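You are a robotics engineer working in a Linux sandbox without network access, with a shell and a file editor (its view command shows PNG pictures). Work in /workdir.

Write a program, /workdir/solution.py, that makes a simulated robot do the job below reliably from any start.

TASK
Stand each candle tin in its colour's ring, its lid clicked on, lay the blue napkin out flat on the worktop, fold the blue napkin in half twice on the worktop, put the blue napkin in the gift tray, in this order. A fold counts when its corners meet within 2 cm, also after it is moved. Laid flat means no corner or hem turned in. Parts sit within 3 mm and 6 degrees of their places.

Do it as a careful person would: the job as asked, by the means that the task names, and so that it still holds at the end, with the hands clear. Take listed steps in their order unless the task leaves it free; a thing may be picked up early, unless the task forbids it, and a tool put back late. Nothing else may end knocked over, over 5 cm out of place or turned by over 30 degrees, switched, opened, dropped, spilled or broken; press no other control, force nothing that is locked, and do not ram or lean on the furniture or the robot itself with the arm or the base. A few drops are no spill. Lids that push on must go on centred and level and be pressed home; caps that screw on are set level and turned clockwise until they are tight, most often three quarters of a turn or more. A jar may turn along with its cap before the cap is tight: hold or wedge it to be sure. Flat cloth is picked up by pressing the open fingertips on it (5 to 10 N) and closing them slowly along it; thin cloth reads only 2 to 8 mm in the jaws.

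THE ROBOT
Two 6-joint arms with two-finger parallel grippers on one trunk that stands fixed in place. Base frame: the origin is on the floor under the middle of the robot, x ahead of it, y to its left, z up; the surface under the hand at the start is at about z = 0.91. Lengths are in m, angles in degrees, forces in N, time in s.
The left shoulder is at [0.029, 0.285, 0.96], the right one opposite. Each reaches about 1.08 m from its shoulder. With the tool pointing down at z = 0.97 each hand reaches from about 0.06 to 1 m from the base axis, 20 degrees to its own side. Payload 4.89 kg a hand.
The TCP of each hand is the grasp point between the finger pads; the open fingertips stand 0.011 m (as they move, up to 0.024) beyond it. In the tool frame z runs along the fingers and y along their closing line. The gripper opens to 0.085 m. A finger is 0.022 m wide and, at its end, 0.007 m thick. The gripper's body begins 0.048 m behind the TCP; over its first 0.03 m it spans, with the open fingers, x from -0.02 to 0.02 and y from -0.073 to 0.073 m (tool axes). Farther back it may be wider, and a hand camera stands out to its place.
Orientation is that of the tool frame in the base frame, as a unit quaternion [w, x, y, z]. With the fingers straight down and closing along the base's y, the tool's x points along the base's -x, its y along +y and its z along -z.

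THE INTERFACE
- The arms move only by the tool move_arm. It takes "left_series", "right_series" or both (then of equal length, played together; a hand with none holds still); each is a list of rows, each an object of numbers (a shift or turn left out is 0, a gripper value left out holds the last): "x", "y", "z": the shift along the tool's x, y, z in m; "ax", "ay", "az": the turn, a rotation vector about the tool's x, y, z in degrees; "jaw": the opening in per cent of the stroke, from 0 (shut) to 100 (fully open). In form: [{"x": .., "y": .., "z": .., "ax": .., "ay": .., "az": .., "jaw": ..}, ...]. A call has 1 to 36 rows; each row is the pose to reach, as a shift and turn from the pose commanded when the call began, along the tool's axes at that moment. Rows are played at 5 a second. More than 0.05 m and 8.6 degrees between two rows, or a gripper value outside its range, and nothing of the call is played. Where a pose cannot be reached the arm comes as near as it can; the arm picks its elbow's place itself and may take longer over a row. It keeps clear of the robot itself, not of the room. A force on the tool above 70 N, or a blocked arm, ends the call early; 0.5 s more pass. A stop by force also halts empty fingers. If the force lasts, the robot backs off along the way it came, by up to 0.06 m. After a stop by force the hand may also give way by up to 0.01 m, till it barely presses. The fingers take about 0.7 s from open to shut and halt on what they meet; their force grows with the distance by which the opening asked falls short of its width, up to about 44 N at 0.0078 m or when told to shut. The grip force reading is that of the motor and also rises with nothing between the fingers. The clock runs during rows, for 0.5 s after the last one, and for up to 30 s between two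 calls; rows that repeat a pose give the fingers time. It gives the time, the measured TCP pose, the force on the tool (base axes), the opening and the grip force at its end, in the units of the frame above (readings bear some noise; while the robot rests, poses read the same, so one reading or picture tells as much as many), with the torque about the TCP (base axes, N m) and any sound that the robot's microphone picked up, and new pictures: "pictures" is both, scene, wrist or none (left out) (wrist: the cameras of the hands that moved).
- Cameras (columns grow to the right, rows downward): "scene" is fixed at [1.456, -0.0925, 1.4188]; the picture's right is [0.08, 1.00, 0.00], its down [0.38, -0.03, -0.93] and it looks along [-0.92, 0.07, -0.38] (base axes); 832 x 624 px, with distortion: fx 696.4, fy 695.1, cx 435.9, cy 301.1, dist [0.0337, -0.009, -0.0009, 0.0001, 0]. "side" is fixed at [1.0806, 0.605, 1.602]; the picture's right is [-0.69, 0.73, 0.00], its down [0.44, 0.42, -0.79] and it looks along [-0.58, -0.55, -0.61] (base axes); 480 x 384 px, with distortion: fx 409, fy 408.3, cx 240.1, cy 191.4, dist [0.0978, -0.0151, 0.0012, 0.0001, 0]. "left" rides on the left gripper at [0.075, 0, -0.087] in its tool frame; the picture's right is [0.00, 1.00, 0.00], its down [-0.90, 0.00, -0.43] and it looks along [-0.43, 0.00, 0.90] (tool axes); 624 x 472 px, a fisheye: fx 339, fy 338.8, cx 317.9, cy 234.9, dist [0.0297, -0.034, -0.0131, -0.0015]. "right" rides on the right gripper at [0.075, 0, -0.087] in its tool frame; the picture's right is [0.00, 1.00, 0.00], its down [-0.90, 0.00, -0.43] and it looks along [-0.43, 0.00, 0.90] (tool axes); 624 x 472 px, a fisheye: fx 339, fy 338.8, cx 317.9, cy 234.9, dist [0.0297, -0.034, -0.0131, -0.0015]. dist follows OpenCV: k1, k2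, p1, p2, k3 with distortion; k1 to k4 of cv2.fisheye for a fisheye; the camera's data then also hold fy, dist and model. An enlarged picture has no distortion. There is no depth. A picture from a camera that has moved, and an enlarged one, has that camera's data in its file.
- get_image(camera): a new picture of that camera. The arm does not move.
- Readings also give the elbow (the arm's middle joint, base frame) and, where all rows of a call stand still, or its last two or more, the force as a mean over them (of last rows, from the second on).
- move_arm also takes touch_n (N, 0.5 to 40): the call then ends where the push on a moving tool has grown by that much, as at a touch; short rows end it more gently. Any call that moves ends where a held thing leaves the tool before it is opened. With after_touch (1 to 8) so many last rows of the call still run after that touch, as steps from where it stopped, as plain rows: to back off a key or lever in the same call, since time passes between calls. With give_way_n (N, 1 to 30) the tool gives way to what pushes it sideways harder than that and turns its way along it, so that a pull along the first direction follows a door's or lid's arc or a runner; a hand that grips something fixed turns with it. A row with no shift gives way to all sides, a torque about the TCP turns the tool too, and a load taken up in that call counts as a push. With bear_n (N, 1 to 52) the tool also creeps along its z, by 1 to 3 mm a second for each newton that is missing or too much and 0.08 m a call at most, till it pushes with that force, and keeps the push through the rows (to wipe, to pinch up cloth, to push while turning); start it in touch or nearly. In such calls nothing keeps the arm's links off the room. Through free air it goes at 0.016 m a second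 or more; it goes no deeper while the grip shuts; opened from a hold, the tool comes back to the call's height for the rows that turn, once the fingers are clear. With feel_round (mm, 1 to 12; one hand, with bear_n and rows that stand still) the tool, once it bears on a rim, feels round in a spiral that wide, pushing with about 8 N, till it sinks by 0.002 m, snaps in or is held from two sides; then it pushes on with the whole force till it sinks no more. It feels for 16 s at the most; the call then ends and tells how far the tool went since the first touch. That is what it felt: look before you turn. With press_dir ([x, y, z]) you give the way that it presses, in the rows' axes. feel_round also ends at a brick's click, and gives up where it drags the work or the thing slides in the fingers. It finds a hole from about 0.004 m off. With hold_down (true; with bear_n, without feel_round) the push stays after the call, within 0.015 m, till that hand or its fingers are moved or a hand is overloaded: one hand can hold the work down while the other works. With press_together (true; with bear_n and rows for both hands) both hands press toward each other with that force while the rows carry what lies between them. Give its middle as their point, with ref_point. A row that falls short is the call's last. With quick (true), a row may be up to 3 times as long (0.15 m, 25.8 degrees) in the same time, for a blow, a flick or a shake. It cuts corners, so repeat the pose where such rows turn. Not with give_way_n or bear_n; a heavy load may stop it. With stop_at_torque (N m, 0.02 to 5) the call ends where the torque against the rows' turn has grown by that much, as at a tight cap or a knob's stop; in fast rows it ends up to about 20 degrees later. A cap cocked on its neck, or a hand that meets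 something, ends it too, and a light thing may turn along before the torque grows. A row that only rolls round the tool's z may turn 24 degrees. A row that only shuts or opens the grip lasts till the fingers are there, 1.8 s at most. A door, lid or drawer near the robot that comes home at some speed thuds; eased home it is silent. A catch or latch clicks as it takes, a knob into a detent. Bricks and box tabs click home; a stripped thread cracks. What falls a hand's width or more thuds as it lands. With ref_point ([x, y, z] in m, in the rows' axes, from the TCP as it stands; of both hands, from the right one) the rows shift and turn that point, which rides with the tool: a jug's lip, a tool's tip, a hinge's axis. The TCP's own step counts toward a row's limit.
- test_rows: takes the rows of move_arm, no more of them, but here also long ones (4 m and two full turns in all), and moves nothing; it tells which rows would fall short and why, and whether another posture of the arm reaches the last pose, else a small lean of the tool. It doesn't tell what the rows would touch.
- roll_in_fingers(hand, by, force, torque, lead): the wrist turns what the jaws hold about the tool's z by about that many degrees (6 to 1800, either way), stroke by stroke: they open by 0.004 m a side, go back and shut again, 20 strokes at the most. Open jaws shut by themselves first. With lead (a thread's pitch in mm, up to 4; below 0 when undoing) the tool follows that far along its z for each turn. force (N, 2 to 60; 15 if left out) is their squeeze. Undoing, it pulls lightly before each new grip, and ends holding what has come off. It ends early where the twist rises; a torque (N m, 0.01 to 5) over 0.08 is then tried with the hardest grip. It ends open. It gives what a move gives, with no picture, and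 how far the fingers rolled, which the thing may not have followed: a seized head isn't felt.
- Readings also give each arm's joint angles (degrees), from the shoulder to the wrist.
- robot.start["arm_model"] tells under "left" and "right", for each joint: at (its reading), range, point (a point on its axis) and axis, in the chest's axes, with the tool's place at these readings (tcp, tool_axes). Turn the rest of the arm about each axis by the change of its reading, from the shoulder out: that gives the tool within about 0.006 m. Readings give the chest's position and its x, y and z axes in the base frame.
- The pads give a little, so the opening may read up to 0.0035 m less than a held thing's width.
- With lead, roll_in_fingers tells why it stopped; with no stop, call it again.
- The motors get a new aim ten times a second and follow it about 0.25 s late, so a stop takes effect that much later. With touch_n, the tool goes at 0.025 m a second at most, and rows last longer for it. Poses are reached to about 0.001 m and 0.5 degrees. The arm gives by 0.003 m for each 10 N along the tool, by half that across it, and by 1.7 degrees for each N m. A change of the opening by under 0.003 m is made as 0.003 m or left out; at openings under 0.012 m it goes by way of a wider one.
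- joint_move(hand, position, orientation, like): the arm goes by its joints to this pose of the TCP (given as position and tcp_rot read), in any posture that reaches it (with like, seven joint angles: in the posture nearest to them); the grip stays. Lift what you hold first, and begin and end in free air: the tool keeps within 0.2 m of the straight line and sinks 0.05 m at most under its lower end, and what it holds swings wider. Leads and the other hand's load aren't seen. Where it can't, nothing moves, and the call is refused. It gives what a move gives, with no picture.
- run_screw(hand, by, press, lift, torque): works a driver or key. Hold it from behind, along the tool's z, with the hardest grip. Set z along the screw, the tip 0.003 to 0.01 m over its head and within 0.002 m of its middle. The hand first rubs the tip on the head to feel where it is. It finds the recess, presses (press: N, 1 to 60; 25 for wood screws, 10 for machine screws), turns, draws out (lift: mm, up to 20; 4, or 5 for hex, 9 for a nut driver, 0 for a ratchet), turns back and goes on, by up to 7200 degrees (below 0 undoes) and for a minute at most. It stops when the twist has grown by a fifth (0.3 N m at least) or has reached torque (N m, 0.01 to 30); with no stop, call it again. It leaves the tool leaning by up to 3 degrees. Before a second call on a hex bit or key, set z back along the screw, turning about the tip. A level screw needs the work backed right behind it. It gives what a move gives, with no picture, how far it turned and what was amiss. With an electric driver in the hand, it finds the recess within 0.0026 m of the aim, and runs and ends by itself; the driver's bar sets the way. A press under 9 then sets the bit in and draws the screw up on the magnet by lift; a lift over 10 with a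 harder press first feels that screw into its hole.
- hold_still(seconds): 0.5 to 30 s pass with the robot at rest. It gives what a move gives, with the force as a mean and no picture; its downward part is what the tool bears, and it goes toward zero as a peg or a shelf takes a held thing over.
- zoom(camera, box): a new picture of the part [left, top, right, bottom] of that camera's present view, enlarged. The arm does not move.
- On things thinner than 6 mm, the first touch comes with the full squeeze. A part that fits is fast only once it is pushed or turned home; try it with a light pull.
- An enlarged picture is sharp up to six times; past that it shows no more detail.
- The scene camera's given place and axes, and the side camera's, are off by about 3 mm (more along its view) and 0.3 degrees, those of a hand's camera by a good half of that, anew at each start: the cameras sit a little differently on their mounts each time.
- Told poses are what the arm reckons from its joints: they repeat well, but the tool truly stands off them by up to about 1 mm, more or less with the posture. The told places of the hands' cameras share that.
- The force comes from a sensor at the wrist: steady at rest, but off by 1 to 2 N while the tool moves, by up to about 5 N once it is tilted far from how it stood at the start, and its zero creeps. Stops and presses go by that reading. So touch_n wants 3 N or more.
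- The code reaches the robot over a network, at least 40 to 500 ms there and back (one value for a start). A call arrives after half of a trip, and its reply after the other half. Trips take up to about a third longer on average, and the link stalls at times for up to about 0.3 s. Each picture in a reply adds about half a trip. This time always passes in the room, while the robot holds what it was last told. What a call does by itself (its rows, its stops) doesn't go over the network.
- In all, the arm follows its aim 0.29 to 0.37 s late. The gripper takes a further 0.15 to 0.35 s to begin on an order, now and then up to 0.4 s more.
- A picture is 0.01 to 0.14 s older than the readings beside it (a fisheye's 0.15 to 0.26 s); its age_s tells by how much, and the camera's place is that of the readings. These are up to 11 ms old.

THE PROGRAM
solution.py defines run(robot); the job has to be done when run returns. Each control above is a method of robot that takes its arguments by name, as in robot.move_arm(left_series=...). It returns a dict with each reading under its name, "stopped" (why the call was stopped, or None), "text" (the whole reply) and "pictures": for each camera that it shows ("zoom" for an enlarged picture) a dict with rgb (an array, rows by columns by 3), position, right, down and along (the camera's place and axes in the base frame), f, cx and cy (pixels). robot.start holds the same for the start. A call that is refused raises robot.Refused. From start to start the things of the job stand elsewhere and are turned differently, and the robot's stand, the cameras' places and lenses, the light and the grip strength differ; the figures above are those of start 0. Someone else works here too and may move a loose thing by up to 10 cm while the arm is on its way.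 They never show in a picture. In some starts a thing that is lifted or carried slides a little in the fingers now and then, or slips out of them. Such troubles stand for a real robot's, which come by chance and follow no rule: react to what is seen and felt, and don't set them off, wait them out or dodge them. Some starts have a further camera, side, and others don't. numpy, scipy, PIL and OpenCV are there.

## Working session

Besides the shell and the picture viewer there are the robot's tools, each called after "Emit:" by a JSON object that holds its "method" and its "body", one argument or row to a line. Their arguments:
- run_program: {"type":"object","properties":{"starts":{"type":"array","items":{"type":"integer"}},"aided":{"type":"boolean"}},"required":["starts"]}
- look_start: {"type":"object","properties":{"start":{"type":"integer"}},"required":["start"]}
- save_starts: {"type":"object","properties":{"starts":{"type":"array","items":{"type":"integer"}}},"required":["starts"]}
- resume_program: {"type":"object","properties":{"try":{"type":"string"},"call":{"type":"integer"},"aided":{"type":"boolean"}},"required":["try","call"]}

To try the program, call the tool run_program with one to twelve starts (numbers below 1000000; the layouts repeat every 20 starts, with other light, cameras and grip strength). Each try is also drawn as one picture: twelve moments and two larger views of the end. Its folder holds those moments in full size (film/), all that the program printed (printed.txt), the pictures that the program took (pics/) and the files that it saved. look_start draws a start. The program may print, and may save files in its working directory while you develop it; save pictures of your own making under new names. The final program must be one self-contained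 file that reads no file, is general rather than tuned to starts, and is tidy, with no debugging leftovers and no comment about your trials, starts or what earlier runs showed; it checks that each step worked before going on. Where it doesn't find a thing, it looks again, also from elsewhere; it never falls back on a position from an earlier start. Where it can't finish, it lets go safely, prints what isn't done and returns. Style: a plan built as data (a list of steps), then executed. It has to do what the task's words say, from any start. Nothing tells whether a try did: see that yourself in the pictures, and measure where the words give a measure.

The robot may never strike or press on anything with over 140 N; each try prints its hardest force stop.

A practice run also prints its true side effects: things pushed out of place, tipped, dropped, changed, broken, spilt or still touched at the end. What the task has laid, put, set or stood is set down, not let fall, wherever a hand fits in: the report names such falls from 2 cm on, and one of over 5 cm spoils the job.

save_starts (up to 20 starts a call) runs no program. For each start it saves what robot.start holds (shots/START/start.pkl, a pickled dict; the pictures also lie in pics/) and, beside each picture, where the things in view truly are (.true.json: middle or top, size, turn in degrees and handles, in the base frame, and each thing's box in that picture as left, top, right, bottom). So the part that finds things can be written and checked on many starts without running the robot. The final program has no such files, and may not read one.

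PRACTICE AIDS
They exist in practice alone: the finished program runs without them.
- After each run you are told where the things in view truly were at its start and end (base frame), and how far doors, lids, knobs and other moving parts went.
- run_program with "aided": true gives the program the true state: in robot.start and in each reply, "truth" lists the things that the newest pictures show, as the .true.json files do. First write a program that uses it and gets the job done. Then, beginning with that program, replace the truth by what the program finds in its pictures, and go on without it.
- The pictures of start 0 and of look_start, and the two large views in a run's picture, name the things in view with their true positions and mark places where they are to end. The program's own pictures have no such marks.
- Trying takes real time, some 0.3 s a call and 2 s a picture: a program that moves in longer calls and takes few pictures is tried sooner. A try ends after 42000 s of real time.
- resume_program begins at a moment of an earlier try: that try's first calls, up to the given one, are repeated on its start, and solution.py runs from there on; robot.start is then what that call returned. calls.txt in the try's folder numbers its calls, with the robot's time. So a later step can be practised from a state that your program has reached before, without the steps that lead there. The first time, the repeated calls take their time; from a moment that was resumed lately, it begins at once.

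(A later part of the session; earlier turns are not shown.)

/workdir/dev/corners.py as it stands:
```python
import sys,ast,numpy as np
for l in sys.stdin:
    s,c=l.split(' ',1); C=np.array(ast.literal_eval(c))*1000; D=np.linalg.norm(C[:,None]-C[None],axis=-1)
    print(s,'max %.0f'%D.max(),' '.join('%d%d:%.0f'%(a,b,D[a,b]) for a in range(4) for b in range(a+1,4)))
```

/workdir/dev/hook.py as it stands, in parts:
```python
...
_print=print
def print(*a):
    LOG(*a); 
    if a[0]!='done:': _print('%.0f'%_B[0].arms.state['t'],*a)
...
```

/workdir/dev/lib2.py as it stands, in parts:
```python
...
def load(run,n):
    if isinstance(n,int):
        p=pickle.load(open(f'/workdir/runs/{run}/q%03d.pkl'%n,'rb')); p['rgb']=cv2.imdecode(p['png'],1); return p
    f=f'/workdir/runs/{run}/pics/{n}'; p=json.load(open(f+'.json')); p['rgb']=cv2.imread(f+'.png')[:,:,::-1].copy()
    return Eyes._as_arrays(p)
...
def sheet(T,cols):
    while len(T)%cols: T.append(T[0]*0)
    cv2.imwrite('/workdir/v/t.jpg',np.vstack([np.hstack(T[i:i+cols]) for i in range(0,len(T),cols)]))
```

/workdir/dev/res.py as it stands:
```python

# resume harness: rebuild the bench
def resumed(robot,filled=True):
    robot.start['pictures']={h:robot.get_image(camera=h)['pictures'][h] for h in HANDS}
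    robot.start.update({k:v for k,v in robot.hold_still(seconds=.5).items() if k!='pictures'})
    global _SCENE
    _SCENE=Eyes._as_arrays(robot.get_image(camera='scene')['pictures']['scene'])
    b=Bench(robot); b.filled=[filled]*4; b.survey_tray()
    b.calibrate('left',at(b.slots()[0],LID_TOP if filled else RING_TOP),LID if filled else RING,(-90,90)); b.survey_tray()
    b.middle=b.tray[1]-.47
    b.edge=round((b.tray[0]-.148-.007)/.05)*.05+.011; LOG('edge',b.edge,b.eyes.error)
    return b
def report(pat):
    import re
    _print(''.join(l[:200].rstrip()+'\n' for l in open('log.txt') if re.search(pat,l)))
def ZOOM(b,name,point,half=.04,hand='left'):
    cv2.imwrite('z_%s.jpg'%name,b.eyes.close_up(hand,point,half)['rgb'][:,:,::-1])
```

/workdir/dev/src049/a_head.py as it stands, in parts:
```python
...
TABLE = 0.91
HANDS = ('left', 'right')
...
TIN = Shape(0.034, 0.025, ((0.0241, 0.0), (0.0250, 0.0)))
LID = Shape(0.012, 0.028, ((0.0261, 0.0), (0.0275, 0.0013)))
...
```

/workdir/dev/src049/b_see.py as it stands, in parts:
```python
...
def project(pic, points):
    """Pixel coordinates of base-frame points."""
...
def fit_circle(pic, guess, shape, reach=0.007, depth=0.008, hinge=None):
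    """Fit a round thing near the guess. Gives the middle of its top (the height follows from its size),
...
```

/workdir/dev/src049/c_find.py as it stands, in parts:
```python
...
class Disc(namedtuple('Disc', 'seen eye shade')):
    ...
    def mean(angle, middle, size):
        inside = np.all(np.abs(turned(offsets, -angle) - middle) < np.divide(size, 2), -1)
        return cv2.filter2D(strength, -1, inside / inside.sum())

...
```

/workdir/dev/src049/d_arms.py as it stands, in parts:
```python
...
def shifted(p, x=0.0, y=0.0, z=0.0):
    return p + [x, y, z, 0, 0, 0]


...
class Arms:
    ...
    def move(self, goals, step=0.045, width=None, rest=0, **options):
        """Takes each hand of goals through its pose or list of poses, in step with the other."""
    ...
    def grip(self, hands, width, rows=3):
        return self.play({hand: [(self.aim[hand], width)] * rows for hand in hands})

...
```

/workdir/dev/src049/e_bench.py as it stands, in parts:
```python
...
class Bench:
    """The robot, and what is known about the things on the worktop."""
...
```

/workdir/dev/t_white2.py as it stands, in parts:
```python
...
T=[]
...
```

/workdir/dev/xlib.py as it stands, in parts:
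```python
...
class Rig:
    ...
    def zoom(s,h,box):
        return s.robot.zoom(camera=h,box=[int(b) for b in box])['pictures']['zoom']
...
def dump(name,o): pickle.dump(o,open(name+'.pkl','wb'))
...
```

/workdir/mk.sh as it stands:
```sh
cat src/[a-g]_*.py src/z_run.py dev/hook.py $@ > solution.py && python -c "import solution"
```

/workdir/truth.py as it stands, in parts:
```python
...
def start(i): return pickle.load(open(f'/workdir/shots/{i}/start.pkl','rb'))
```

```bash
cd /workdir && cat src/f_tins.py
```

```text
# ---------------------------------------------------------------- tins and lids

GRIP_DEPTH = {TIN: 0.018, LID: 0.010}  # how far the fingertips reach down the side
TIPPED = 25  # splay of a hand that grips a tin lying on its side

# A round thing in a hand: how far its underside hangs under the TCP, and the hand's splay.
Hold = namedtuple('Hold', 'hand shape hang splay')


def grip_attitude(bench, hand, xy, splays=range(0, 21, 4)):
    """The turn of the hand that leaves the fingers most room beside a thing at xy, and the splay it needs to get there."""
    usual, yaws = (90, range(-40, 131, 10)) if hand == 'left' else (0, range(-90, 91, 10))
    yaws = [yaw for yaw in yaws if abs(yaw - heading(xy[:2] - shoulder(hand))) < 170]  # the wrist turns no farther
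    corners = np.array([[x, y] for x in (-0.011, 0.011) for y in (-0.046, 0.046)])
    room = {yaw: min(bench.room(xy[:2] + turned(corners, yaw)).min(), 0.012) for yaw in yaws}
    merit = {(yaw, splay): room[yaw] - splay / 5e3 - abs(yaw - usual) / 1e5 for yaw in yaws for splay in splays
             if reaches(hand, by_tips(at(xy, SAFE - 0.018), 0.066, yaw, splay=splay))}
    if not merit:
        raise Trouble('it is out of reach')
    return max(merit, key=merit.get)


def holds(arms, hand, shape):
    return abs(arms.width(hand) - 2 * shape.radius + 0.001) < 0.0028


def close_on(arms, hand, goal, shape, slack=0.004):
    """Lowers the open fingers round the thing, to within slack of the goal, and grips it."""
    arms.move({hand: goal}, step=0.01, touch_n=5)
    if arms.measured(hand)[2] > goal[2] + slack:
        raise Trouble('the fingers met something on the way down')
    arms.grip([hand], 2 * shape.radius - 0.01, rows=4)
    if not holds(arms, hand, shape):
        raise Trouble('the fingers did not close on it')


def locate(bench, hand, disc, shape):
    """The top of the round thing under the hand. It may stand on the worktop or, a little aslant, on something else."""
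    best, clearest = None, 0.3
    for rise in (0, 0.02, 0.04):
        guess = disc.top(TABLE + shape.height + rise)
        top, _, clarity = fit_circle(bench.eyes.close_up(hand, guess), guess, shape, reach=0.012, depth=0.014)
        if clarity > clearest and top[2] > TABLE + shape.height - 0.005:
            best, clearest = top, clarity
        if clearest > 0.44:
            break
    if best is None:
        raise Trouble('it is not where it was seen')
    return best


def pick(bench, hand, disc, shape):
    """Grips the round thing from above."""
    arms, opening = bench.arms, 2 * shape.radius + 0.016
    guess = disc.top(TABLE + shape.height)
    yaw, splay = grip_attitude(bench, hand, guess)
    hover = by_tips(at(guess, SAFE - 0.018), opening, yaw, splay=splay)
    bench.travel(hand, hover, width=opening)
    top = locate(bench, hand, disc, shape)
    tips = at(top, top[2] - GRIP_DEPTH[shape] + 0.011 * np.sin(np.radians(splay)))
    goal = by_tips(tips, 2 * shape.radius, yaw, splay=splay)
    arms.go({hand: [raised(goal, SAFE - 0.015), raised(goal, max(top[2], TABLE + TIN.height) + 0.024)]})
    close_on(arms, hand, goal, shape)
    return Hold(hand, shape, arms.measured(hand)[2] - top[2] + shape.height, splay)


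def carry(bench, hold, goal):
    """Takes the held thing to the goal, as low as is safe."""
    arms = bench.arms
    start = arms.aim[hold.hand]
    line = np.linspace(start[:2], goal[:2], 30)
    over_napkin = any(np.linalg.norm(line - p, axis=1).min() < 0.06 for p in bench.napkin)
    z = max(TABLE + (0.075 if over_napkin else 0.055) + hold.hang, goal[2])
    try:
        arms.go({hold.hand: [raised(start, z), raised(goal, z), goal]}, rest=1)
    finally:
        bench.last_held = hold.hand, arms.aim[hold.hand][:2]
    if not holds(arms, hold.hand, hold.shape):
        raise Trouble('it slipped out of the fingers')


def let_go(arms, hand, shape):
    arms.grip([hand], 2 * shape.radius + 0.012)
    arms.go({hand: raised(arms.aim[hand], SAFE)})


def set_down(bench, hold, xy):
    yaw, splay = grip_attitude(bench, hold.hand, xy, [hold.splay])
    goal = raised(by_tips(at(xy, TABLE), 2 * hold.shape.radius, yaw, splay=splay), TABLE + hold.hang)
    carry(bench, hold, shifted(goal, z=0.02))
    bench.arms.move({hold.hand: shifted(goal, z=-0.008)}, step=0.005, touch_n=3)
    let_go(bench.arms, hold.hand, hold.shape)


def shared_spots(bench, step):
    """Spots on the worktop that both hands reach."""
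    return np.array([(x, y) for x in np.arange(bench.edge + 0.06, bench.edge + 0.36, step)
                     for y in np.arange(bench.middle - 0.3, bench.middle + 0.25, step)
                     if (y > bench.middle - 0.17 or x < bench.edge + 0.2)
                     and all(reaches(hand, pose((x, y, SAFE)), spare=0.02) for hand in HANDS)])


def meeting_place(bench):
    """A free spot that both hands reach, as far toward the tray as may be."""
    spots = shared_spots(bench, 0.015)
    return spots[np.argmax(np.minimum(bench.room(spots), 0.065) + 0.02 * spots[:, 1] - 0.01 * spots[:, 0])]


def pick_tipped(bench, hand, xy, colour):
    """Grips the tin that lies on its side at xy; the left hand leans over its open end. None if no tin lies there."""
    arms = bench.arms
    bench.travel(hand, within_reach(hand, bench.eyes.over(hand, xy, SAFE + 0.05, 90 * (hand == 'left'))))
    found = find_tipped(bench.eyes.close_up(hand, at(xy, TABLE + 0.045), 0.07), xy, 0.05, colour, 0.001, 0.22)
    if not found:
        return None
    xy, mouth = found
    swing = heading(xy - shoulder(hand))
    if hand == 'left':
        yaw, splay = swing + np.clip((heading(mouth) - swing) % 360 - 180, -165, 165), TIPPED
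    else:
        yaw, splay = (heading(mouth) + 90) % 180 - 90, 0
    goal = by_tips(at(xy + 0.005 * mouth, TABLE + 0.017), 2 * TIN.radius, yaw, splay=splay)
    if not reaches(hand, raised(goal, SAFE)):
        raise Trouble('it lies on its side, out of reach')
    bench.travel(hand, raised(goal, SAFE), width=2 * TIN.radius + 0.014)
    close_on(arms, hand, goal, TIN, slack=0.01)
    bench.discs = [disc for disc in bench.discs if apart(disc.seen, xy) > 0.04]
    return Hold(hand, TIN, arms.measured(hand)[2] - TABLE, splay)


def stand_up(bench):
    """Gives the tin that lies in the left hand a quarter turn, and stands it where the flat hand has room behind it."""
    arms, here, choices = bench.arms, bench.arms.aim['left'], []
    for xy in shared_spots(bench, 0.03):
        yaw = heading(xy - shoulder('left')) - 140
        goal = by_tips(at(xy + turned([-0.007, 0], yaw), TABLE + 0.017), 2 * TIN.radius, yaw, splay=TIPPED - 90)
        room = bench.room(xy + turned([[run, 0] for run in np.arange(0, 0.21, 0.04)], yaw)).min()
        if xy[1] > -0.12 and reaches('left', goal, shifted(goal, z=0.1), spare=0.02):
            choices.append((min(room, 0.06) - 0.02 * apart(xy, here) - 0.02 * xy[0], xy, goal))
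    _, xy, goal = max(choices, key=lambda choice: choice[0])
    LOG('stand up', np.round(xy, 3), np.round(goal, 3), round(_, 3))
    bench.last_held = 'left', xy
    arms.go({'right': pose((0.5, -0.55, 1.15)), 'left': within_reach('left', raised(here, SAFE + 0.03))}, step=0.03)
    arms.go({'left': raised(goal, SAFE + 0.03)}, step=0.03, rest=1)
    arms.move({'left': shifted(goal, z=-0.008)}, step=0.005, touch_n=4)
    if arms.measured('left')[2] > goal[2] + 0.012:
        raise Trouble('the hand met something on the way down')
    let_go(arms, 'left', TIN)
    bench.next_up = disc_at(xy)


def right_if_tipped(bench, colour):
    """Looks whether the tin lies on its side near where it was last held and, if so, stands it up."""
    hand, xy = bench.last_held
    found = find_tipped(bench.look_over(hand, xy), xy, 0.2, colour, 0.002, 0.08)
    standing = any(colour_of(disc.shade) == colour for disc in bench.discs)
    if standing or not found or not bench.is_loose(disc_at(found[0])):
        return
    xy = found[0]
    if not reaches('left', pose(at(xy, SAFE)), spare=0.12):
        hold, xy = pick_tipped(bench, 'right', xy, colour), meeting_place(bench)
        if not hold:
            return
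        set_down(bench, hold, xy)
    if pick_tipped(bench, 'left', xy, colour):
        stand_up(bench)


def fetch(bench, shape, wanted):
    """Gets the loose thing that wanted(discs) picks into the left hand, by way of the right hand if need be."""
    disc, bench.next_up = bench.next_up or wanted(bench.discs) or bench.survey_discs(wanted), None
    bench.discs = [other for other in bench.discs if other is not disc]
    if not reaches('left', pose(at(disc.seen, SAFE)), spare=0.015):
        hold, xy = pick(bench, 'right', disc, shape), meeting_place(bench)
        set_down(bench, hold, xy)
        disc = disc_at(xy)
    return pick(bench, 'left', disc, shape)


def seat(bench, hold, slot, host, host_top, seated_top):
    """Lowers the thing in the left hand into or onto its host in the tray, till its top is at seated_top."""
    arms, shape, yaw = bench.arms, hold.shape, 90 + bench.tray_turn
    view = bench.eyes.over('left', bench.slots()[slot], LID_TOP + 0.014 + hold.hang, yaw)
    carry(bench, hold, view)
    for _ in range(3):
        target = bench.measure('left', at(bench.slots()[slot], host_top), host, reach=0.012, depth=0.004)
        if target is None:
            break
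        bench.tray = bench.tray + (target[:2] - bench.slots()[slot])
        now = arms.measured('left')
        hinge = attitude(now).apply([0, 1, 0])
        guess = now[:3] + [0, 0, shape.height - hold.hang]
        top, tilt, clarity = fit_circle(bench.eyes.close_up('left', guess), guess, shape, depth=0.012, hinge=hinge)
        if clarity < 0.38:
            break
        goal = pose((0, 0, 0), yaw, -tilt * hinge[:2])
        goal[:3] = at(target, seated_top) - (attitude(goal) * attitude(now).inv()).apply(top - now[:3])
        above = shifted(goal, z=host_top + shape.height - seated_top + 0.004)
        bench.next_up = disc_at(target)
        arms.go({'left': [raised(above, view[2]), above]}, step=0.03, rest=1)
        miss = above - arms.measured('left')
        end = shifted(arms.aim['left'] + miss, z=goal[2] - above[2] - 0.004)
        arms.move({'left': [arms.aim['left'] + miss, end]}, step=0.003, touch_n=4)
        LOG('touch', np.round(miss[:3], 4), round(tilt, 1), np.round(arms.measured('left') - goal, 4))
        if arms.measured('left')[2] > goal[2] + 0.005:
            arms.bear('left', 8, feel_round=3)
            LOG('felt', np.round(arms.measured('left') - goal, 4))
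        if arms.measured('left')[2] < goal[2] + 0.005:
            return
        arms.go({'left': [raised(arms.aim['left'], view[2]), view]}, rest=1)
    bench.next_up = None
    set_down(bench, hold, meeting_place(bench))
    bench.survey_tray()
    raise Trouble('it did not go into its place')


def check_seated(bench, slot, shape, z):
    """Looks down on the slot, where the thing's top should be at height z; gives that top."""
    xy = bench.slots()[slot]
    bench.travel('left', bench.eyes.over('left', xy, SAFE, 90 + bench.tray_turn))
    top = bench.measure('left', at(xy, z), shape, depth=0.014)
    LOG('seated', None if top is None else np.round(top - at(xy, z), 4))
    if top is None or abs(top[2] - z) > 0.006 or apart(top, xy) > 0.005:
        raise Trouble('it does not sit in its place')
    return top


def stand_tin(bench, colour):
    def wanted(discs):
        all_seen = len(discs) + sum(bench.filled) >= 2 * len(SLOTS)  # then it is among them, however pale it looks
        alike = [disc for disc in discs if colour_of(disc.shade) in (colour, all_seen and 'pale')]
        return max(alike, key=lambda disc: disc.shade @ COLOURS[colour], default=None)

    if bench.last_held and not bench.next_up:
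        right_if_tipped(bench, colour)
    slot = bench.ring_colours.index(colour)
    hold = fetch(bench, TIN, wanted)
    seat(bench, hold, slot, RING, RING_TOP, TIN_TOP)
    let_go(bench.arms, 'left', TIN)
    check_seated(bench, slot, TIN, TIN_TOP)
    bench.filled[slot], bench.last_held, bench.next_up = True, None, None


def close_tin(bench, colour):
    """Sets a lid on the tin and presses it, first in the grip and then with the fingertips, till it is heard to click."""
    arms, slot = bench.arms, bench.ring_colours.index(colour)
    hold = fetch(bench, LID, lambda discs: max(discs, key=lambda d: d.seen[1], default=None))
    clicks = arms.clicks
    seat(bench, hold, slot, TIN, TIN_TOP, LID_TOP)
    arms.bear('left', 15)
    let_go(arms, 'left', LID)
    top = check_seated(bench, slot, LID, LID_TOP)
    press = pose(at(top, LID_TOP + fingertips(0) + 0.006), 90 + bench.tray_turn)
    arms.go({'left': [raised(press, SAFE - 0.02), press]}, width=0.0, rest=1)
    for force in (10, 25, 40, 52):
        if force < 30 or arms.clicks == clicks:
            arms.bear('left', force)
            LOG('press', force, np.round(arms.measured('left')[2] - fingertips(0), 4), arms.clicks - clicks)
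    arms.go({'left': raised(arms.aim['left'], SAFE)}, width=0.06)
    if arms.clicks == clicks:
        raise Trouble('it did not click')
    bench.last_held = bench.next_up = None
```

```bash
cd /workdir && cat > dev/end050.txt <<'EOF'
1063 [[0.578, 0.339, 0.916], [0.584, 0.336, 0.919], [0.577, 0.339, 0.919], [0.581, 0.34, 0.917]]
1064 [[0.634, 0.29, 0.916], [0.635, 0.292, 0.922], [0.631, 0.293, 0.921], [0.637, 0.291, 0.917]]
1065 [[0.633, 0.188, 0.917], [0.636, 0.19, 0.919], [0.63, 0.195, 0.92], [0.637, 0.187, 0.918]]
1066 [[0.632, 0.24, 0.916], [0.637, 0.24, 0.919], [0.633, 0.243, 0.919], [0.634, 0.242, 0.917]]
1068 [[0.619, 0.241, 0.916], [0.627, 0.237, 0.921], [0.62, 0.241, 0.92], [0.623, 0.24, 0.916]]
1069 [[0.525, 0.24, 0.916], [0.529, 0.237, 0.919], [0.526, 0.242, 0.919], [0.527, 0.241, 0.917]]
1070 [[0.481, 0.292, 0.916], [0.486, 0.292, 0.925], [0.484, 0.292, 0.922], [0.482, 0.294, 0.917]]
1071 [[0.432, 0.142, 0.916], [0.437, 0.144, 0.924], [0.432, 0.146, 0.924], [0.435, 0.141, 0.916]]
1087 [[0.533, 0.289, 0.916], [0.536, 0.291, 0.923], [0.533, 0.293, 0.923], [0.534, 0.293, 0.917]]
1074 [[0.531, 0.139, 0.916], [0.533, 0.142, 0.923], [0.531, 0.143, 0.917], [0.535, 0.145, 0.917]]
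EOF
python dev/corners.py < dev/end050.txt | cut -c1-12 | tr '\n' ';'; echo; ls runs/050_start1071 runs/050_start1071/pics | head -30; ls runs/050_start1071/pics | wc -l; sed -n '95,230p' runs/050_start1071/calls.txt | awk '{printf "%s:%s:%s ", $1,$2,substr($4,1,1)}'
```

```text
1063 max 8 0;1064 max 7 0;1065 max 11 ;1066 max 6 0;1068 max 10 ;1069 max 6 0;1070 max 10 ;1071 max 10 ;1087 max 8 0;1074 max 8 0;
runs/050_start1071:
calls.txt
film
film.png
pics
printed.txt
solution.py

runs/050_start1071/pics:
000_left.json
000_left.png
000_right.json
000_right.png
000_scene.json
000_scene.png
000_side.json
000_side.png
002_left.json
002_left.png
005_zoom.json
005_zoom.png
009_zoom.json
009_zoom.png
012_left.json
012_left.png
014_left.json
014_left.png
017_right.json
017_right.png
019_zoom.json
144
95:171.4:m 96:173.6:m 97:173.8:g 98:176.4:m 99:176.6:z 100:178.5:m 101:180.2:m 102:182.4:m 103:186.9:m 104:188.1:m 105:189.9:m 106:191.1:m 107:194.5:m 108:194.7:z 109:196.4:m 110:198.1:m 111:200.1:m 112:203.1:m 113:203.3:z 114:203.7:z 115:206.9:m 116:208.9:m 117:210.7:m 118:211.9:m 119:213.3:m 120:213.5:z 121:216.2:m 122:216.4:z 123:218.3:m 124:220.2:m 125:222.4:m 126:224.2:m 127:226.5:m 128:227.7:m 129:230.1:m 130:230.3:g 131:233.1:m 132:233.3:z 133:235.3:m 134:237.1:m 135:239.1:m 136:240.5:m 137:242.3:m 138:243.5:m 139:245.9:m 140:246.1:g 141:249.0:m 142:249.2:z 143:251.2:m 144:253.0:m 145:255.2:m 146:256.6:m 147:258.4:m 148:259.6:m 149:262.0:m 150:262.2:g 151:265.1:m 152:265.3:z 153:267.2:m 154:269.0:m 155:271.2:m 156:272.7:m 157:274.5:m 158:275.7:m 159:278.1:m 160:278.3:g 161:281.1:m 162:281.3:z 163:283.1:m 164:285.2:m 165:287.8:m 166:292.9:m 167:294.1:m 168:295.9:m 169:297.2:m 170:300.7:m 171:300.9:z 172:302.9:m 173:304.4:m 174:307.3:m 175:310.5:m 176:310.7:z 177:311.1:z 178:314.0:m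 179:316.2:m 180:317.8:m 181:320.4:m 182:321.7:m 183:323.1:m 184:323.3:z 185:325.8:m 186:327.4:m 187:329.0:m 188:330.8:m 189:333.1:m 190:333.2:z 191:335.2:m 192:337.5:m 193:339.7:m 194:345.0:m 195:346.2:m 196:348.0:m 197:349.2:m 198:352.6:m 199:352.8:z 200:354.8:m 201:356.4:m 202:358.6:m 203:362.0:m 204:362.1:z 205:362.5:z 206:365.4:m 207:367.6:m 208:369.3:m 209:371.5:m 210:372.7:m 211:374.1:m 212:374.4:z 213:376.9:m 214:378.5:m 215:380.1:m 216:382.0:m 217:384.4:m 218:384.6:z 219:386.4:m 220:388.7:m 221:390.9:m 222:396.4:m 223:397.5:m 224:399.1:m 225:400.4:m 226:403.8:m 227:404.0:z 228:405.9:m 229:407.5:m 230:409.7:m 
```

```bash
cd /workdir && python - <<'EOF'
import cv2,numpy as np,glob
ims=[]
for n in (122,130,132,142,152,162):
    f=glob.glob('runs/050_start1071/pics/%03d_*.png'%n)[0]
    im=cv2.imread(f); im=cv2.resize(im,(int(330*im.shape[1]/im.shape[0]),330)); im=im[:,(im.shape[1]-330)//2:][:,:330]; im=np.ascontiguousarray(cv2.resize(im,(330,330)))
    cv2.putText(im,str(n),(5,20),0,.7,(0,0,255),2); ims.append(im)
cv2.imwrite('v/a.png',np.vstack([np.hstack(ims[:3]),np.hstack(ims[3:])]))
EOF
cat > dev/r4.py <<'EOF'
def run(robot):
    _print(robot.start['text'])
    for k in range(3):
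        r=robot.hold_still(seconds=.5); _print(r['t'],r['right_width'],r['right_finger_force'],r['right_contact_force'])
    robot.start['pictures']={h:robot.get_image(camera=h)['pictures'][h] for h in HANDS}
    robot.start.update({k:v for k,v in r.items() if k!='pictures'})
    b=Bench(robot); arms=b.arms
    cv2.imwrite('w.jpg',robot.start['pictures']['right']['rgb'][:,:,::-1])
    r=arms.grip(['right'],.046,rows=3); _print(r['t'],r['right_width'],r['right_finger_force'],r['right_contact_force'])
    r=arms.move({'right':shifted(arms.aim['right'],z=.002)},width=.046,rest=2); _print(r['t'],r['right_width'],r['right_finger_force'],r['right_contact_force'])
EOF
./mk.sh dev/res.py dev/r4.py
```

```text
Traceback (most recent call last):
  File "<stdin>", line 4, in <module>
IndexError: list index out of range
```

View /workdir/v/a.png

```text
The path /workdir/v/a.png does not exist. Please provide a valid path.
```

Emit:
{"method": "resume_program", "body": {
  "try": "050_start1071",
  "call": 135,
  "aided": true
}}

```text
start 1071: the program ran to its end; ended at 246 s after 7 calls; force stops 0; side effects: none; picture: runs/051_start1071/film.png
truly, at the start (base frame, m): candle tin middle [0.468, -0.319, 0.927], turned 105.0 degrees; candle tin middle [0.428, -0.458, 0.927], turned 81.0 degrees; candle tin middle [0.65, -0.268, 0.927], turned -97.0 degrees; candle tin middle [0.585, -0.436, 0.927], turned 41.0 degrees; tin lid middle [0.422, -0.549, 0.916], turned -92.0 degrees; tin lid middle [0.459, -0.627, 0.916], turned -83.0 degrees; tin lid middle [0.575, -0.546, 0.916], turned -88.0 degrees; tin lid middle [0.578, -0.624, 0.916], turned 165.0 degrees; blue napkin middle [0.518, -0.104, 0.927], its own corners [[0.544, -0.044, 0.911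], [0.589, -0.129, 0.911], [0.486, -0.196, 0.911], [0.417, 0.0, 0.911]], 35% lying open; worktop top [0.75, -0.03, 0.91], turned -90.0 degrees; gift tray top [0.505, 0.214, 0.914], turned -90.0 degrees; gift tray middle [0.505, 0.29, 0.922], turned -90.0 degrees; scallop shell middle [0.676, 0.166, 0.919], turned -134.0 degrees; whelk shell middle [0.66, 0.222, 0.923], turned 64.0 degrees; cockle shell middle [0.66, 0.272, 0.921], turned -74.0 degrees; whelk shell middle [0.735, 0.175, 0.926], turned 69.0 degrees
truly, at the end (base frame, m): candle tin middle [0.552, 0.423, 0.932], turned 102.0 degrees; candle tin middle [0.552, 0.351, 0.932], turned 79.0 degrees; candle tin middle [0.457, 0.423, 0.932], turned -99.0 degrees; candle tin middle [0.459, 0.351, 0.932], turned 39.0 degrees; tin lid middle [0.422, -0.549, 0.916], turned -92.0 degrees; tin lid middle [0.459, -0.627, 0.916], turned -83.0 degrees; tin lid middle [0.576, -0.545, 0.916], turned -87.0 degrees; tin lid middle [0.578, -0.624, 0.916], turned 165.0 degrees; blue napkin middle [0.518, -0.104, 0.927], its own corners [[0.544, -0.044, 0.911], [0.589, -0.129, 0.911], [0.486, -0.196, 0.911], [0.417, 0.0, 0.911]], 35% lying open; worktop top [0.75, -0.03, 0.91], turned -90.0 degrees; gift tray top [0.505, 0.214, 0.914], turned -90.0 degrees; kitchen scale tare button middle [0.654, 0.53, 0.929], slid to -0.0 (shut 0.0, open 0.002); tea towel middle [0.74, -0.475, 0.913], its own corners [[0.626, -0.642, 0.911], [0.631, -0.64, 0.913], [0.63, -0.633, 0.914], [0.63, -0.629, 0.916]], 27% lying open; gift tray middle [0.505, 0.29, 0.922], turned -90.0 degrees; scallop shell middle [0.668, 0.338, 0.92], turned -86.0 degrees; cockle shell middle [0.66, 0.272, 0.921], turned -74.0 degrees
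truly, parts that move: kitchen scale tare button slides from 0 (shut) to 2 (open) mm: -0 at the start, -0 to -0 on the way, -0 at the end; top linen drawer unit drawer slides from 0 (shut) to 475 (open) mm: -0 at the start, -0 to -0 on the way, -0 at the end
t: 239.1
left_position: [0.5518, 0.4262, 1.03]
left_tcp_rot: [-0.001, -0.707, 0.707, -0.001]
left_contact_force: [0.2, 0.3, -0.3]
left_mean force: [0.26, 0.43, -0.34]
left_moment: [-0.05, 0.04, 0.0]
left_width: 0.0819
left_finger_force: 0.0
left_joint angles: [-16.6, -0.3, 0.0, 107.0, 106.6, 89.9, 73.4]
left_elbow: [0.0601, 0.4131, 1.385]
right_position: [0.5728, -0.5444, 0.9445]
right_tcp_rot: [0.001, 0.423, 0.906, 0.0]
right_contact_force: [-0.2, -0.7, 2.6]
right_mean force: [-0.13, -0.43, 1.92]
right_moment: [0.07, 0.05, 0.0]
right_width: 0.0464
right_finger_force: 1.2
right_joint angles: [-28.3, 9.3, 0.0, 110.2, 119.6, 90.0, 21.8]
right_elbow: [0.1239, -0.4459, 1.379]
right joints allow a turn about the tool's z of: [150.0, -190.0]
chest position: [-0.0001, 0.0, 0.9598]
chest axes: [[1.0, 0.0, 0.0001], [0.0, 1.0, 0.0], [-0.0001, 0.0, 1.0]]
240.3 0.0464 1.4 [-0.4, -0.8, 2.5]
241.4 0.0464 1.3 [0.0, -0.7, 2.6]
242.6 0.0464 1.9 [-0.2, -0.8, 2.4]
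244.6 0.0464 0.8 [-0.2, -0.7, 2.5]
246.0 0.046 0.1 [0.0, -0.2, 0.3]
```

```bash
cd /workdir && ls runs/050_start1071/pics/*.png | sed 's/.*\///; s/.png//' | tr '\n' ' ' | cut -c1-700; echo; sed -n '/^def fit_circle/,/^def /p' src/b_see.py src/c_find.py | head -70; cat runs/050_start1071/pics/019_zoom.json | cut -c1-600; sed -n 1,30p dev/lib2.py
```

```text
000_left 000_right 000_scene 000_side 002_left 005_zoom 009_zoom 012_left 014_left 017_right 019_zoom 023_zoom 026_zoom 038_zoom 044_zoom 045_zoom 053_zoom 055_zoom 067_zoom 073_zoom 074_zoom 082_zoom 084_zoom 095_zoom 101_zoom 102_zoom 109_zoom 112_zoom 121_right 123_zoom 134_zoom 140_zoom 141_zoom 148_zoom 150_zoom 159_right 161_zoom 170_right 173_zoom 181_right 184_zoom 193_right 195_zoom 205_zoom 211_zoom 212_zoom 219_zoom 226_zoom 236_zoom 241_zoom 242_zoom 250_zoom 256_zoom 266_zoom 272_zoom 273_zoom 280_zoom 287_zoom 297_zoom 302_zoom 303_zoom 310_zoom 317_right 330_right 344_right 352_right 368_left 379_left 385_left 393_left 396_left 410_left 

def fit_circle(pic, guess, shape, reach=0.007, depth=0.008, hinge=None):
    """Fit a round thing near the guess. Gives the middle of its top (the height follows from its size),
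    its tilt about the hinge axis in degrees, and how clearly it stands out (0 to 1)."""
    angles = np.linspace(0, 2 * np.pi, 72, endpoint=False)
    spokes = np.stack([np.cos(angles), np.sin(angles), 0 * angles], -1)
    rim = np.concatenate([spokes * r - [0, 0, drop] for r, drop in shape.edges])
    out = np.tile(spokes, (len(shape.edges), 1))
    ray = guess - pic['position']
    axes = np.array([[1, 0, 0], [0, 1, 0], ray / ray[2]])
    tone = np.log(pic['rgb'].astype(np.float32) + 20)

    def scorer(width):
        soft = cv2.GaussianBlur(tone, (0, 0), max(0.7 * width * pic['f'] / np.linalg.norm(ray), 0.5))

        def score(shifts, tilt=0.0):
            lean = Rotation.identity() if hinge is None else Rotation.from_rotvec(hinge * tilt, degrees=True)
            points = (guess + np.atleast_2d(shifts) @ axes)[:, None] + lean.apply(rim)
            jump = sample(pic, soft, points + out * width) - sample(pic, soft, points - out * width)
            jump = np.linalg.norm(jump, axis=-1)
            return (jump / (jump + 0.15)).mean(-1)
        return score

    def grid(side, high, step):
        xy, z = np.arange(-side, side + 1e-9, step), np.arange(-high, high + 1e-9, 3 * step)
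        return np.array(list(itertools.product(xy, xy, z)))

    coarse, fine = scorer(0.0007), scorer(0.00025)
    wide, close = grid(reach, depth, 0.0007), grid(0.001, 0.006, 0.00025)
    fits = []
    for tilt in (0,) if hinge is None else range(-12, 13, 3):
        shifts = wide[np.argmax(coarse(wide, tilt))] + close
        first = np.append(shifts[np.argmax(fine(shifts, tilt))] * 1000, tilt)
        simplex = first + np.vstack([np.zeros(4), np.diag([0.2, 0.2, 0.6, 1.0])])
        fits.append(optimize.minimize(lambda v: -fine(v[:3] / 1000, v[3])[0], first, method='Nelder-Mead',
                                      options=dict(initial_simplex=simplex, xatol=0.05, fatol=1e-4)))
    best = min(fits, key=lambda fit: fit.fun)
    shift, tilt = best.x[:3] / 1000, 0.0 if hinge is None else best.x[3]
    beside = np.median(fine(shift + 0.0035 * spokes[::6], tilt))
    return guess + shift @ axes, tilt, float(1 - beside / max(-best.fun, 1e-6))


# ---------------------------------------------------------------- finding things

def tint(pixels):
{"position": [0.4242, -0.4601, 1.1176], "right": [1.0, -0.001, 0.0013], "down": [-0.0014, -0.9017, 0.4322], "along": [0.0008, -0.4322, -0.9017], "f": 928.0, "cx": 311.4, "cy": 789.2, "age_s": 0.249}
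import cv2,numpy as np,pickle,re,glob,sys,json
LOG=lambda *a:None
exec(''.join(open(f'/workdir/src/{n}.py').read() for n in ('a_head','b_see','c_find','d_arms')))
def load(run,n):
    if isinstance(n,int):
        p=pickle.load(open(f'/workdir/runs/{run}/q%03d.pkl'%n,'rb')); p['rgb']=cv2.imdecode(p['png'],1); return p
    f=f'/workdir/runs/{run}/pics/{n}'; p=json.load(open(f+'.json')); p['rgb']=cv2.imread(f+'.png')[:,:,::-1].copy()
    return Eyes._as_arrays(p)
def top(p,xy,half,size,z=.912,gamma=.8):
    v=TopView(p,np.array(xy),half,z,2*half/(size-1)); return np.ascontiguousarray((255*(v.rgb[::-1,::-1,::-1]/255)**gamma).astype(np.uint8))[:size,:size]
def sheet(T,cols):
    while len(T)%cols: T.append(T[0]*0)
    cv2.imwrite('/workdir/v/t.jpg',np.vstack([np.hstack(T[i:i+cols]) for i in range(0,len(T),cols)]))
```

```bash
cd /workdir && cat > dev/t_lid.py <<'EOF'
exec(open('/workdir/dev/lib2.py').read())
run='050_start1071'; T=[]
def show(p,top,shape,tag):
    im=np.ascontiguousarray(p['rgb'][:,:,::-1]); a=np.linspace(0,6.28,40)
    for r,d in shape.edges:
        for q in project(p,top+np.stack([r*np.cos(a),r*np.sin(a),0*a-d],-1)): cv2.circle(im,tuple(int(v) for v in q),2,(0,0,255),-1)
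    im=cv2.resize(im,(400,400)); cv2.putText(im,tag,(5,20),0,.6,(0,255,0),2); T.append(im)
for n,true,shape in (('019_zoom',(.428,-.458,.944),TIN),('023_zoom',(.428,-.458,.944),TIN),('112_zoom',(.585,-.436,.944),TIN),('150_zoom',(.575,-.546,.922),LID),('161_zoom',(.576,-.545,.922),LID),('195_zoom',(.576,-.545,.922),LID)):
    p=load(run,n); true=np.array(true)
    for rise in (0,.02,.04):
        ray=true-p['position']; g=true+ray/ray[2]*rise
        top,_,c=fit_circle(p,g,shape,reach=.012,depth=.014); print(n,rise,np.round((top-true)*1000,1),round(c,2))
        if rise==0: show(p,top,shape,n)
sheet(T,3)
EOF
python dev/t_lid.py
```

```text
019_zoom 0 [0.8 2.4 0.5] 0.57
019_zoom 0.02 [0.8 2.4 0.5] 0.56
019_zoom 0.04 [ 2.9 -5.8 39.5] 0.35
023_zoom 0 [ 0.  -3.3  0.7] 0.56
023_zoom 0.02 [ 0.  -3.4  0.7] 0.56
023_zoom 0.04 [-3.9 -7.  28.6] 0.3
112_zoom 0 [ 28.5   3.8 -15. ] 0.25
112_zoom 0.02 [ 8.1 -0.4  2.1] 0.11
112_zoom 0.04 [-86.8 -17.7  55. ] 0.2
150_zoom 0 [-1.5  2.9  3.6] 0.57
150_zoom 0.02 [-1.7  2.9  4. ] 0.55
150_zoom 0.04 [-7.2  6.5 18. ] 0.47
161_zoom 0 [-5.2  3.1 11.9] 0.48
161_zoom 0.02 [-5.2  3.  11.9] 0.48
161_zoom 0.04 [-5.1  3.  11.3] 0.48
195_zoom 0 [1.2 4.3 4. ] 0.55
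195_zoom 0.02 [1.2 4.4 4.1] 0.55
195_zoom 0.04 [-4.6  7.9 18.7] 0.45
```

View /workdir/v/t.jpg

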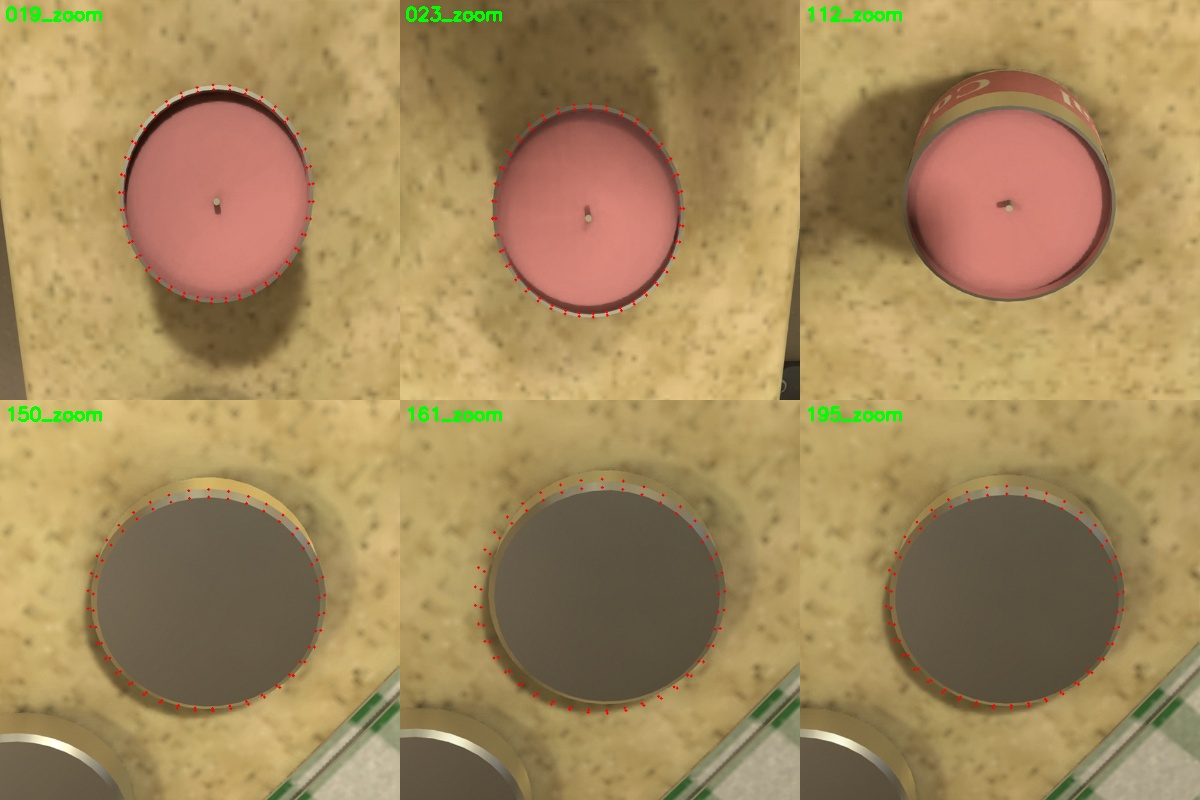

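```bash
cd /workdir && nproc && cat > dev/t_lid2.py <<'EOF'
exec(open('/workdir/dev/lib2.py').read())
import os,time
from multiprocessing import Pool
cv2.setNumThreads(1)
def job(f):
    run,n=f.split('/')[1],os.path.basename(f)[:-5]; p=load(run,n); h,w=p['rgb'].shape[:2]
    ray=p['along']+p['right']*(w/2-p['cx'])/p['f']+p['down']*(h/2-p['cy'])/p['f']
    ring=load(run,'005_zoom')['position']
    c=p['rgb'][h//2-60:h//2+60,w//2-60:w//2+60].reshape(-1,3).astype(float); c=np.median(c,0)
    out=[]
    g=p['position']+ray/ray[2]*(.93-p['position'][2])
    if g[1]>ring[1]-.1: return None
    for shape in (TIN,LID):
        g=p['position']+ray/ray[2]*(TABLE+shape.height-p['position'][2]); t=time.process_time()
        top,_,cl=fit_circle(p,g,shape,reach=.012,depth=.014); out.append((top,g,cl,time.process_time()-t))
    return run,n,c,out
if __name__=='__main__':
    R=[r for r in Pool(os.cpu_count()).map(job,sorted(glob.glob('runs/049_*/pics/*zoom.json')+glob.glob('runs/050_*/pics/*zoom.json'))) if r]
    pickle.dump(R,open(sys.argv[1],'wb')); print(len(R),np.mean([r[3][0][3] for r in R]))
EOF
time python dev/t_lid2.py dev/fit_old.pkl; sed -n '/^def tint/,/^def find_slots/p' src/c_find.py | head -40
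```

```text
2
388 0.3066462235592784
def tint(pixels):
    """Log ratios red/green and blue/green: they do not depend on how bright the light is."""
    r, g, b = np.median(pixels, 0) + 1
    return np.log([r / g, b / g])


def colour_of(shade):
    """Name of a tint; bare metal counts as pale."""
    red, blue = shade
    tests = {'teal': red < -0.12, 'purple': blue > 0.18, 'orange': blue < -0.5, 'pink': red + 0.6 * blue > 0.09}
    return next((colour for colour, fits in tests.items() if fits), 'pale')


def find_discs(pic, centre, half):
    """The tins and lids in view, each placed as it would be at the height of a tin and of a lid."""
    z = TABLE + (TIN.height + LID.height) / 2
    view = TopView(pic, centre, half, z)
    score = np.maximum(view.roundness(0.025), view.roundness(0.0265))
    grey = np.log(view.rgb.mean(-1) + 20)
    pattern = np.abs(cv2.GaussianBlur(grey, (0, 0), 1.5) - cv2.GaussianBlur(grey, (0, 0), 4))
    discs = []
    for i, j in sorted(np.argwhere((score > 0.5) & (score == ndimage.maximum_filter(score, 9))),
                       key=lambda ij: -score[tuple(ij)]):
        xy = view.xy[i, j]
        plain = np.median(pattern[np.linalg.norm(view.xy - xy, axis=-1) < 0.016]) < 0.02
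        if plain and all(apart(xy, other.seen) > 0.04 for other in discs):
            discs.append(Disc(at(xy, z), pic['position'], tint(view.colours(xy, 0.005, 0.018))))
    return discs


class Disc(namedtuple('Disc', 'seen eye shade')):
    """A round top along the line of sight from the eye through the point where it was seen."""

    def top(self, z):
        """Where it is if it is at this height."""
        ray = self.seen - self.eye
        return self.eye + ray * (z - self.eye[2]) / ray[2]


def disc_at(xy):
real	2m14.158s
user	3m36.641s
sys	0m42.312s
```

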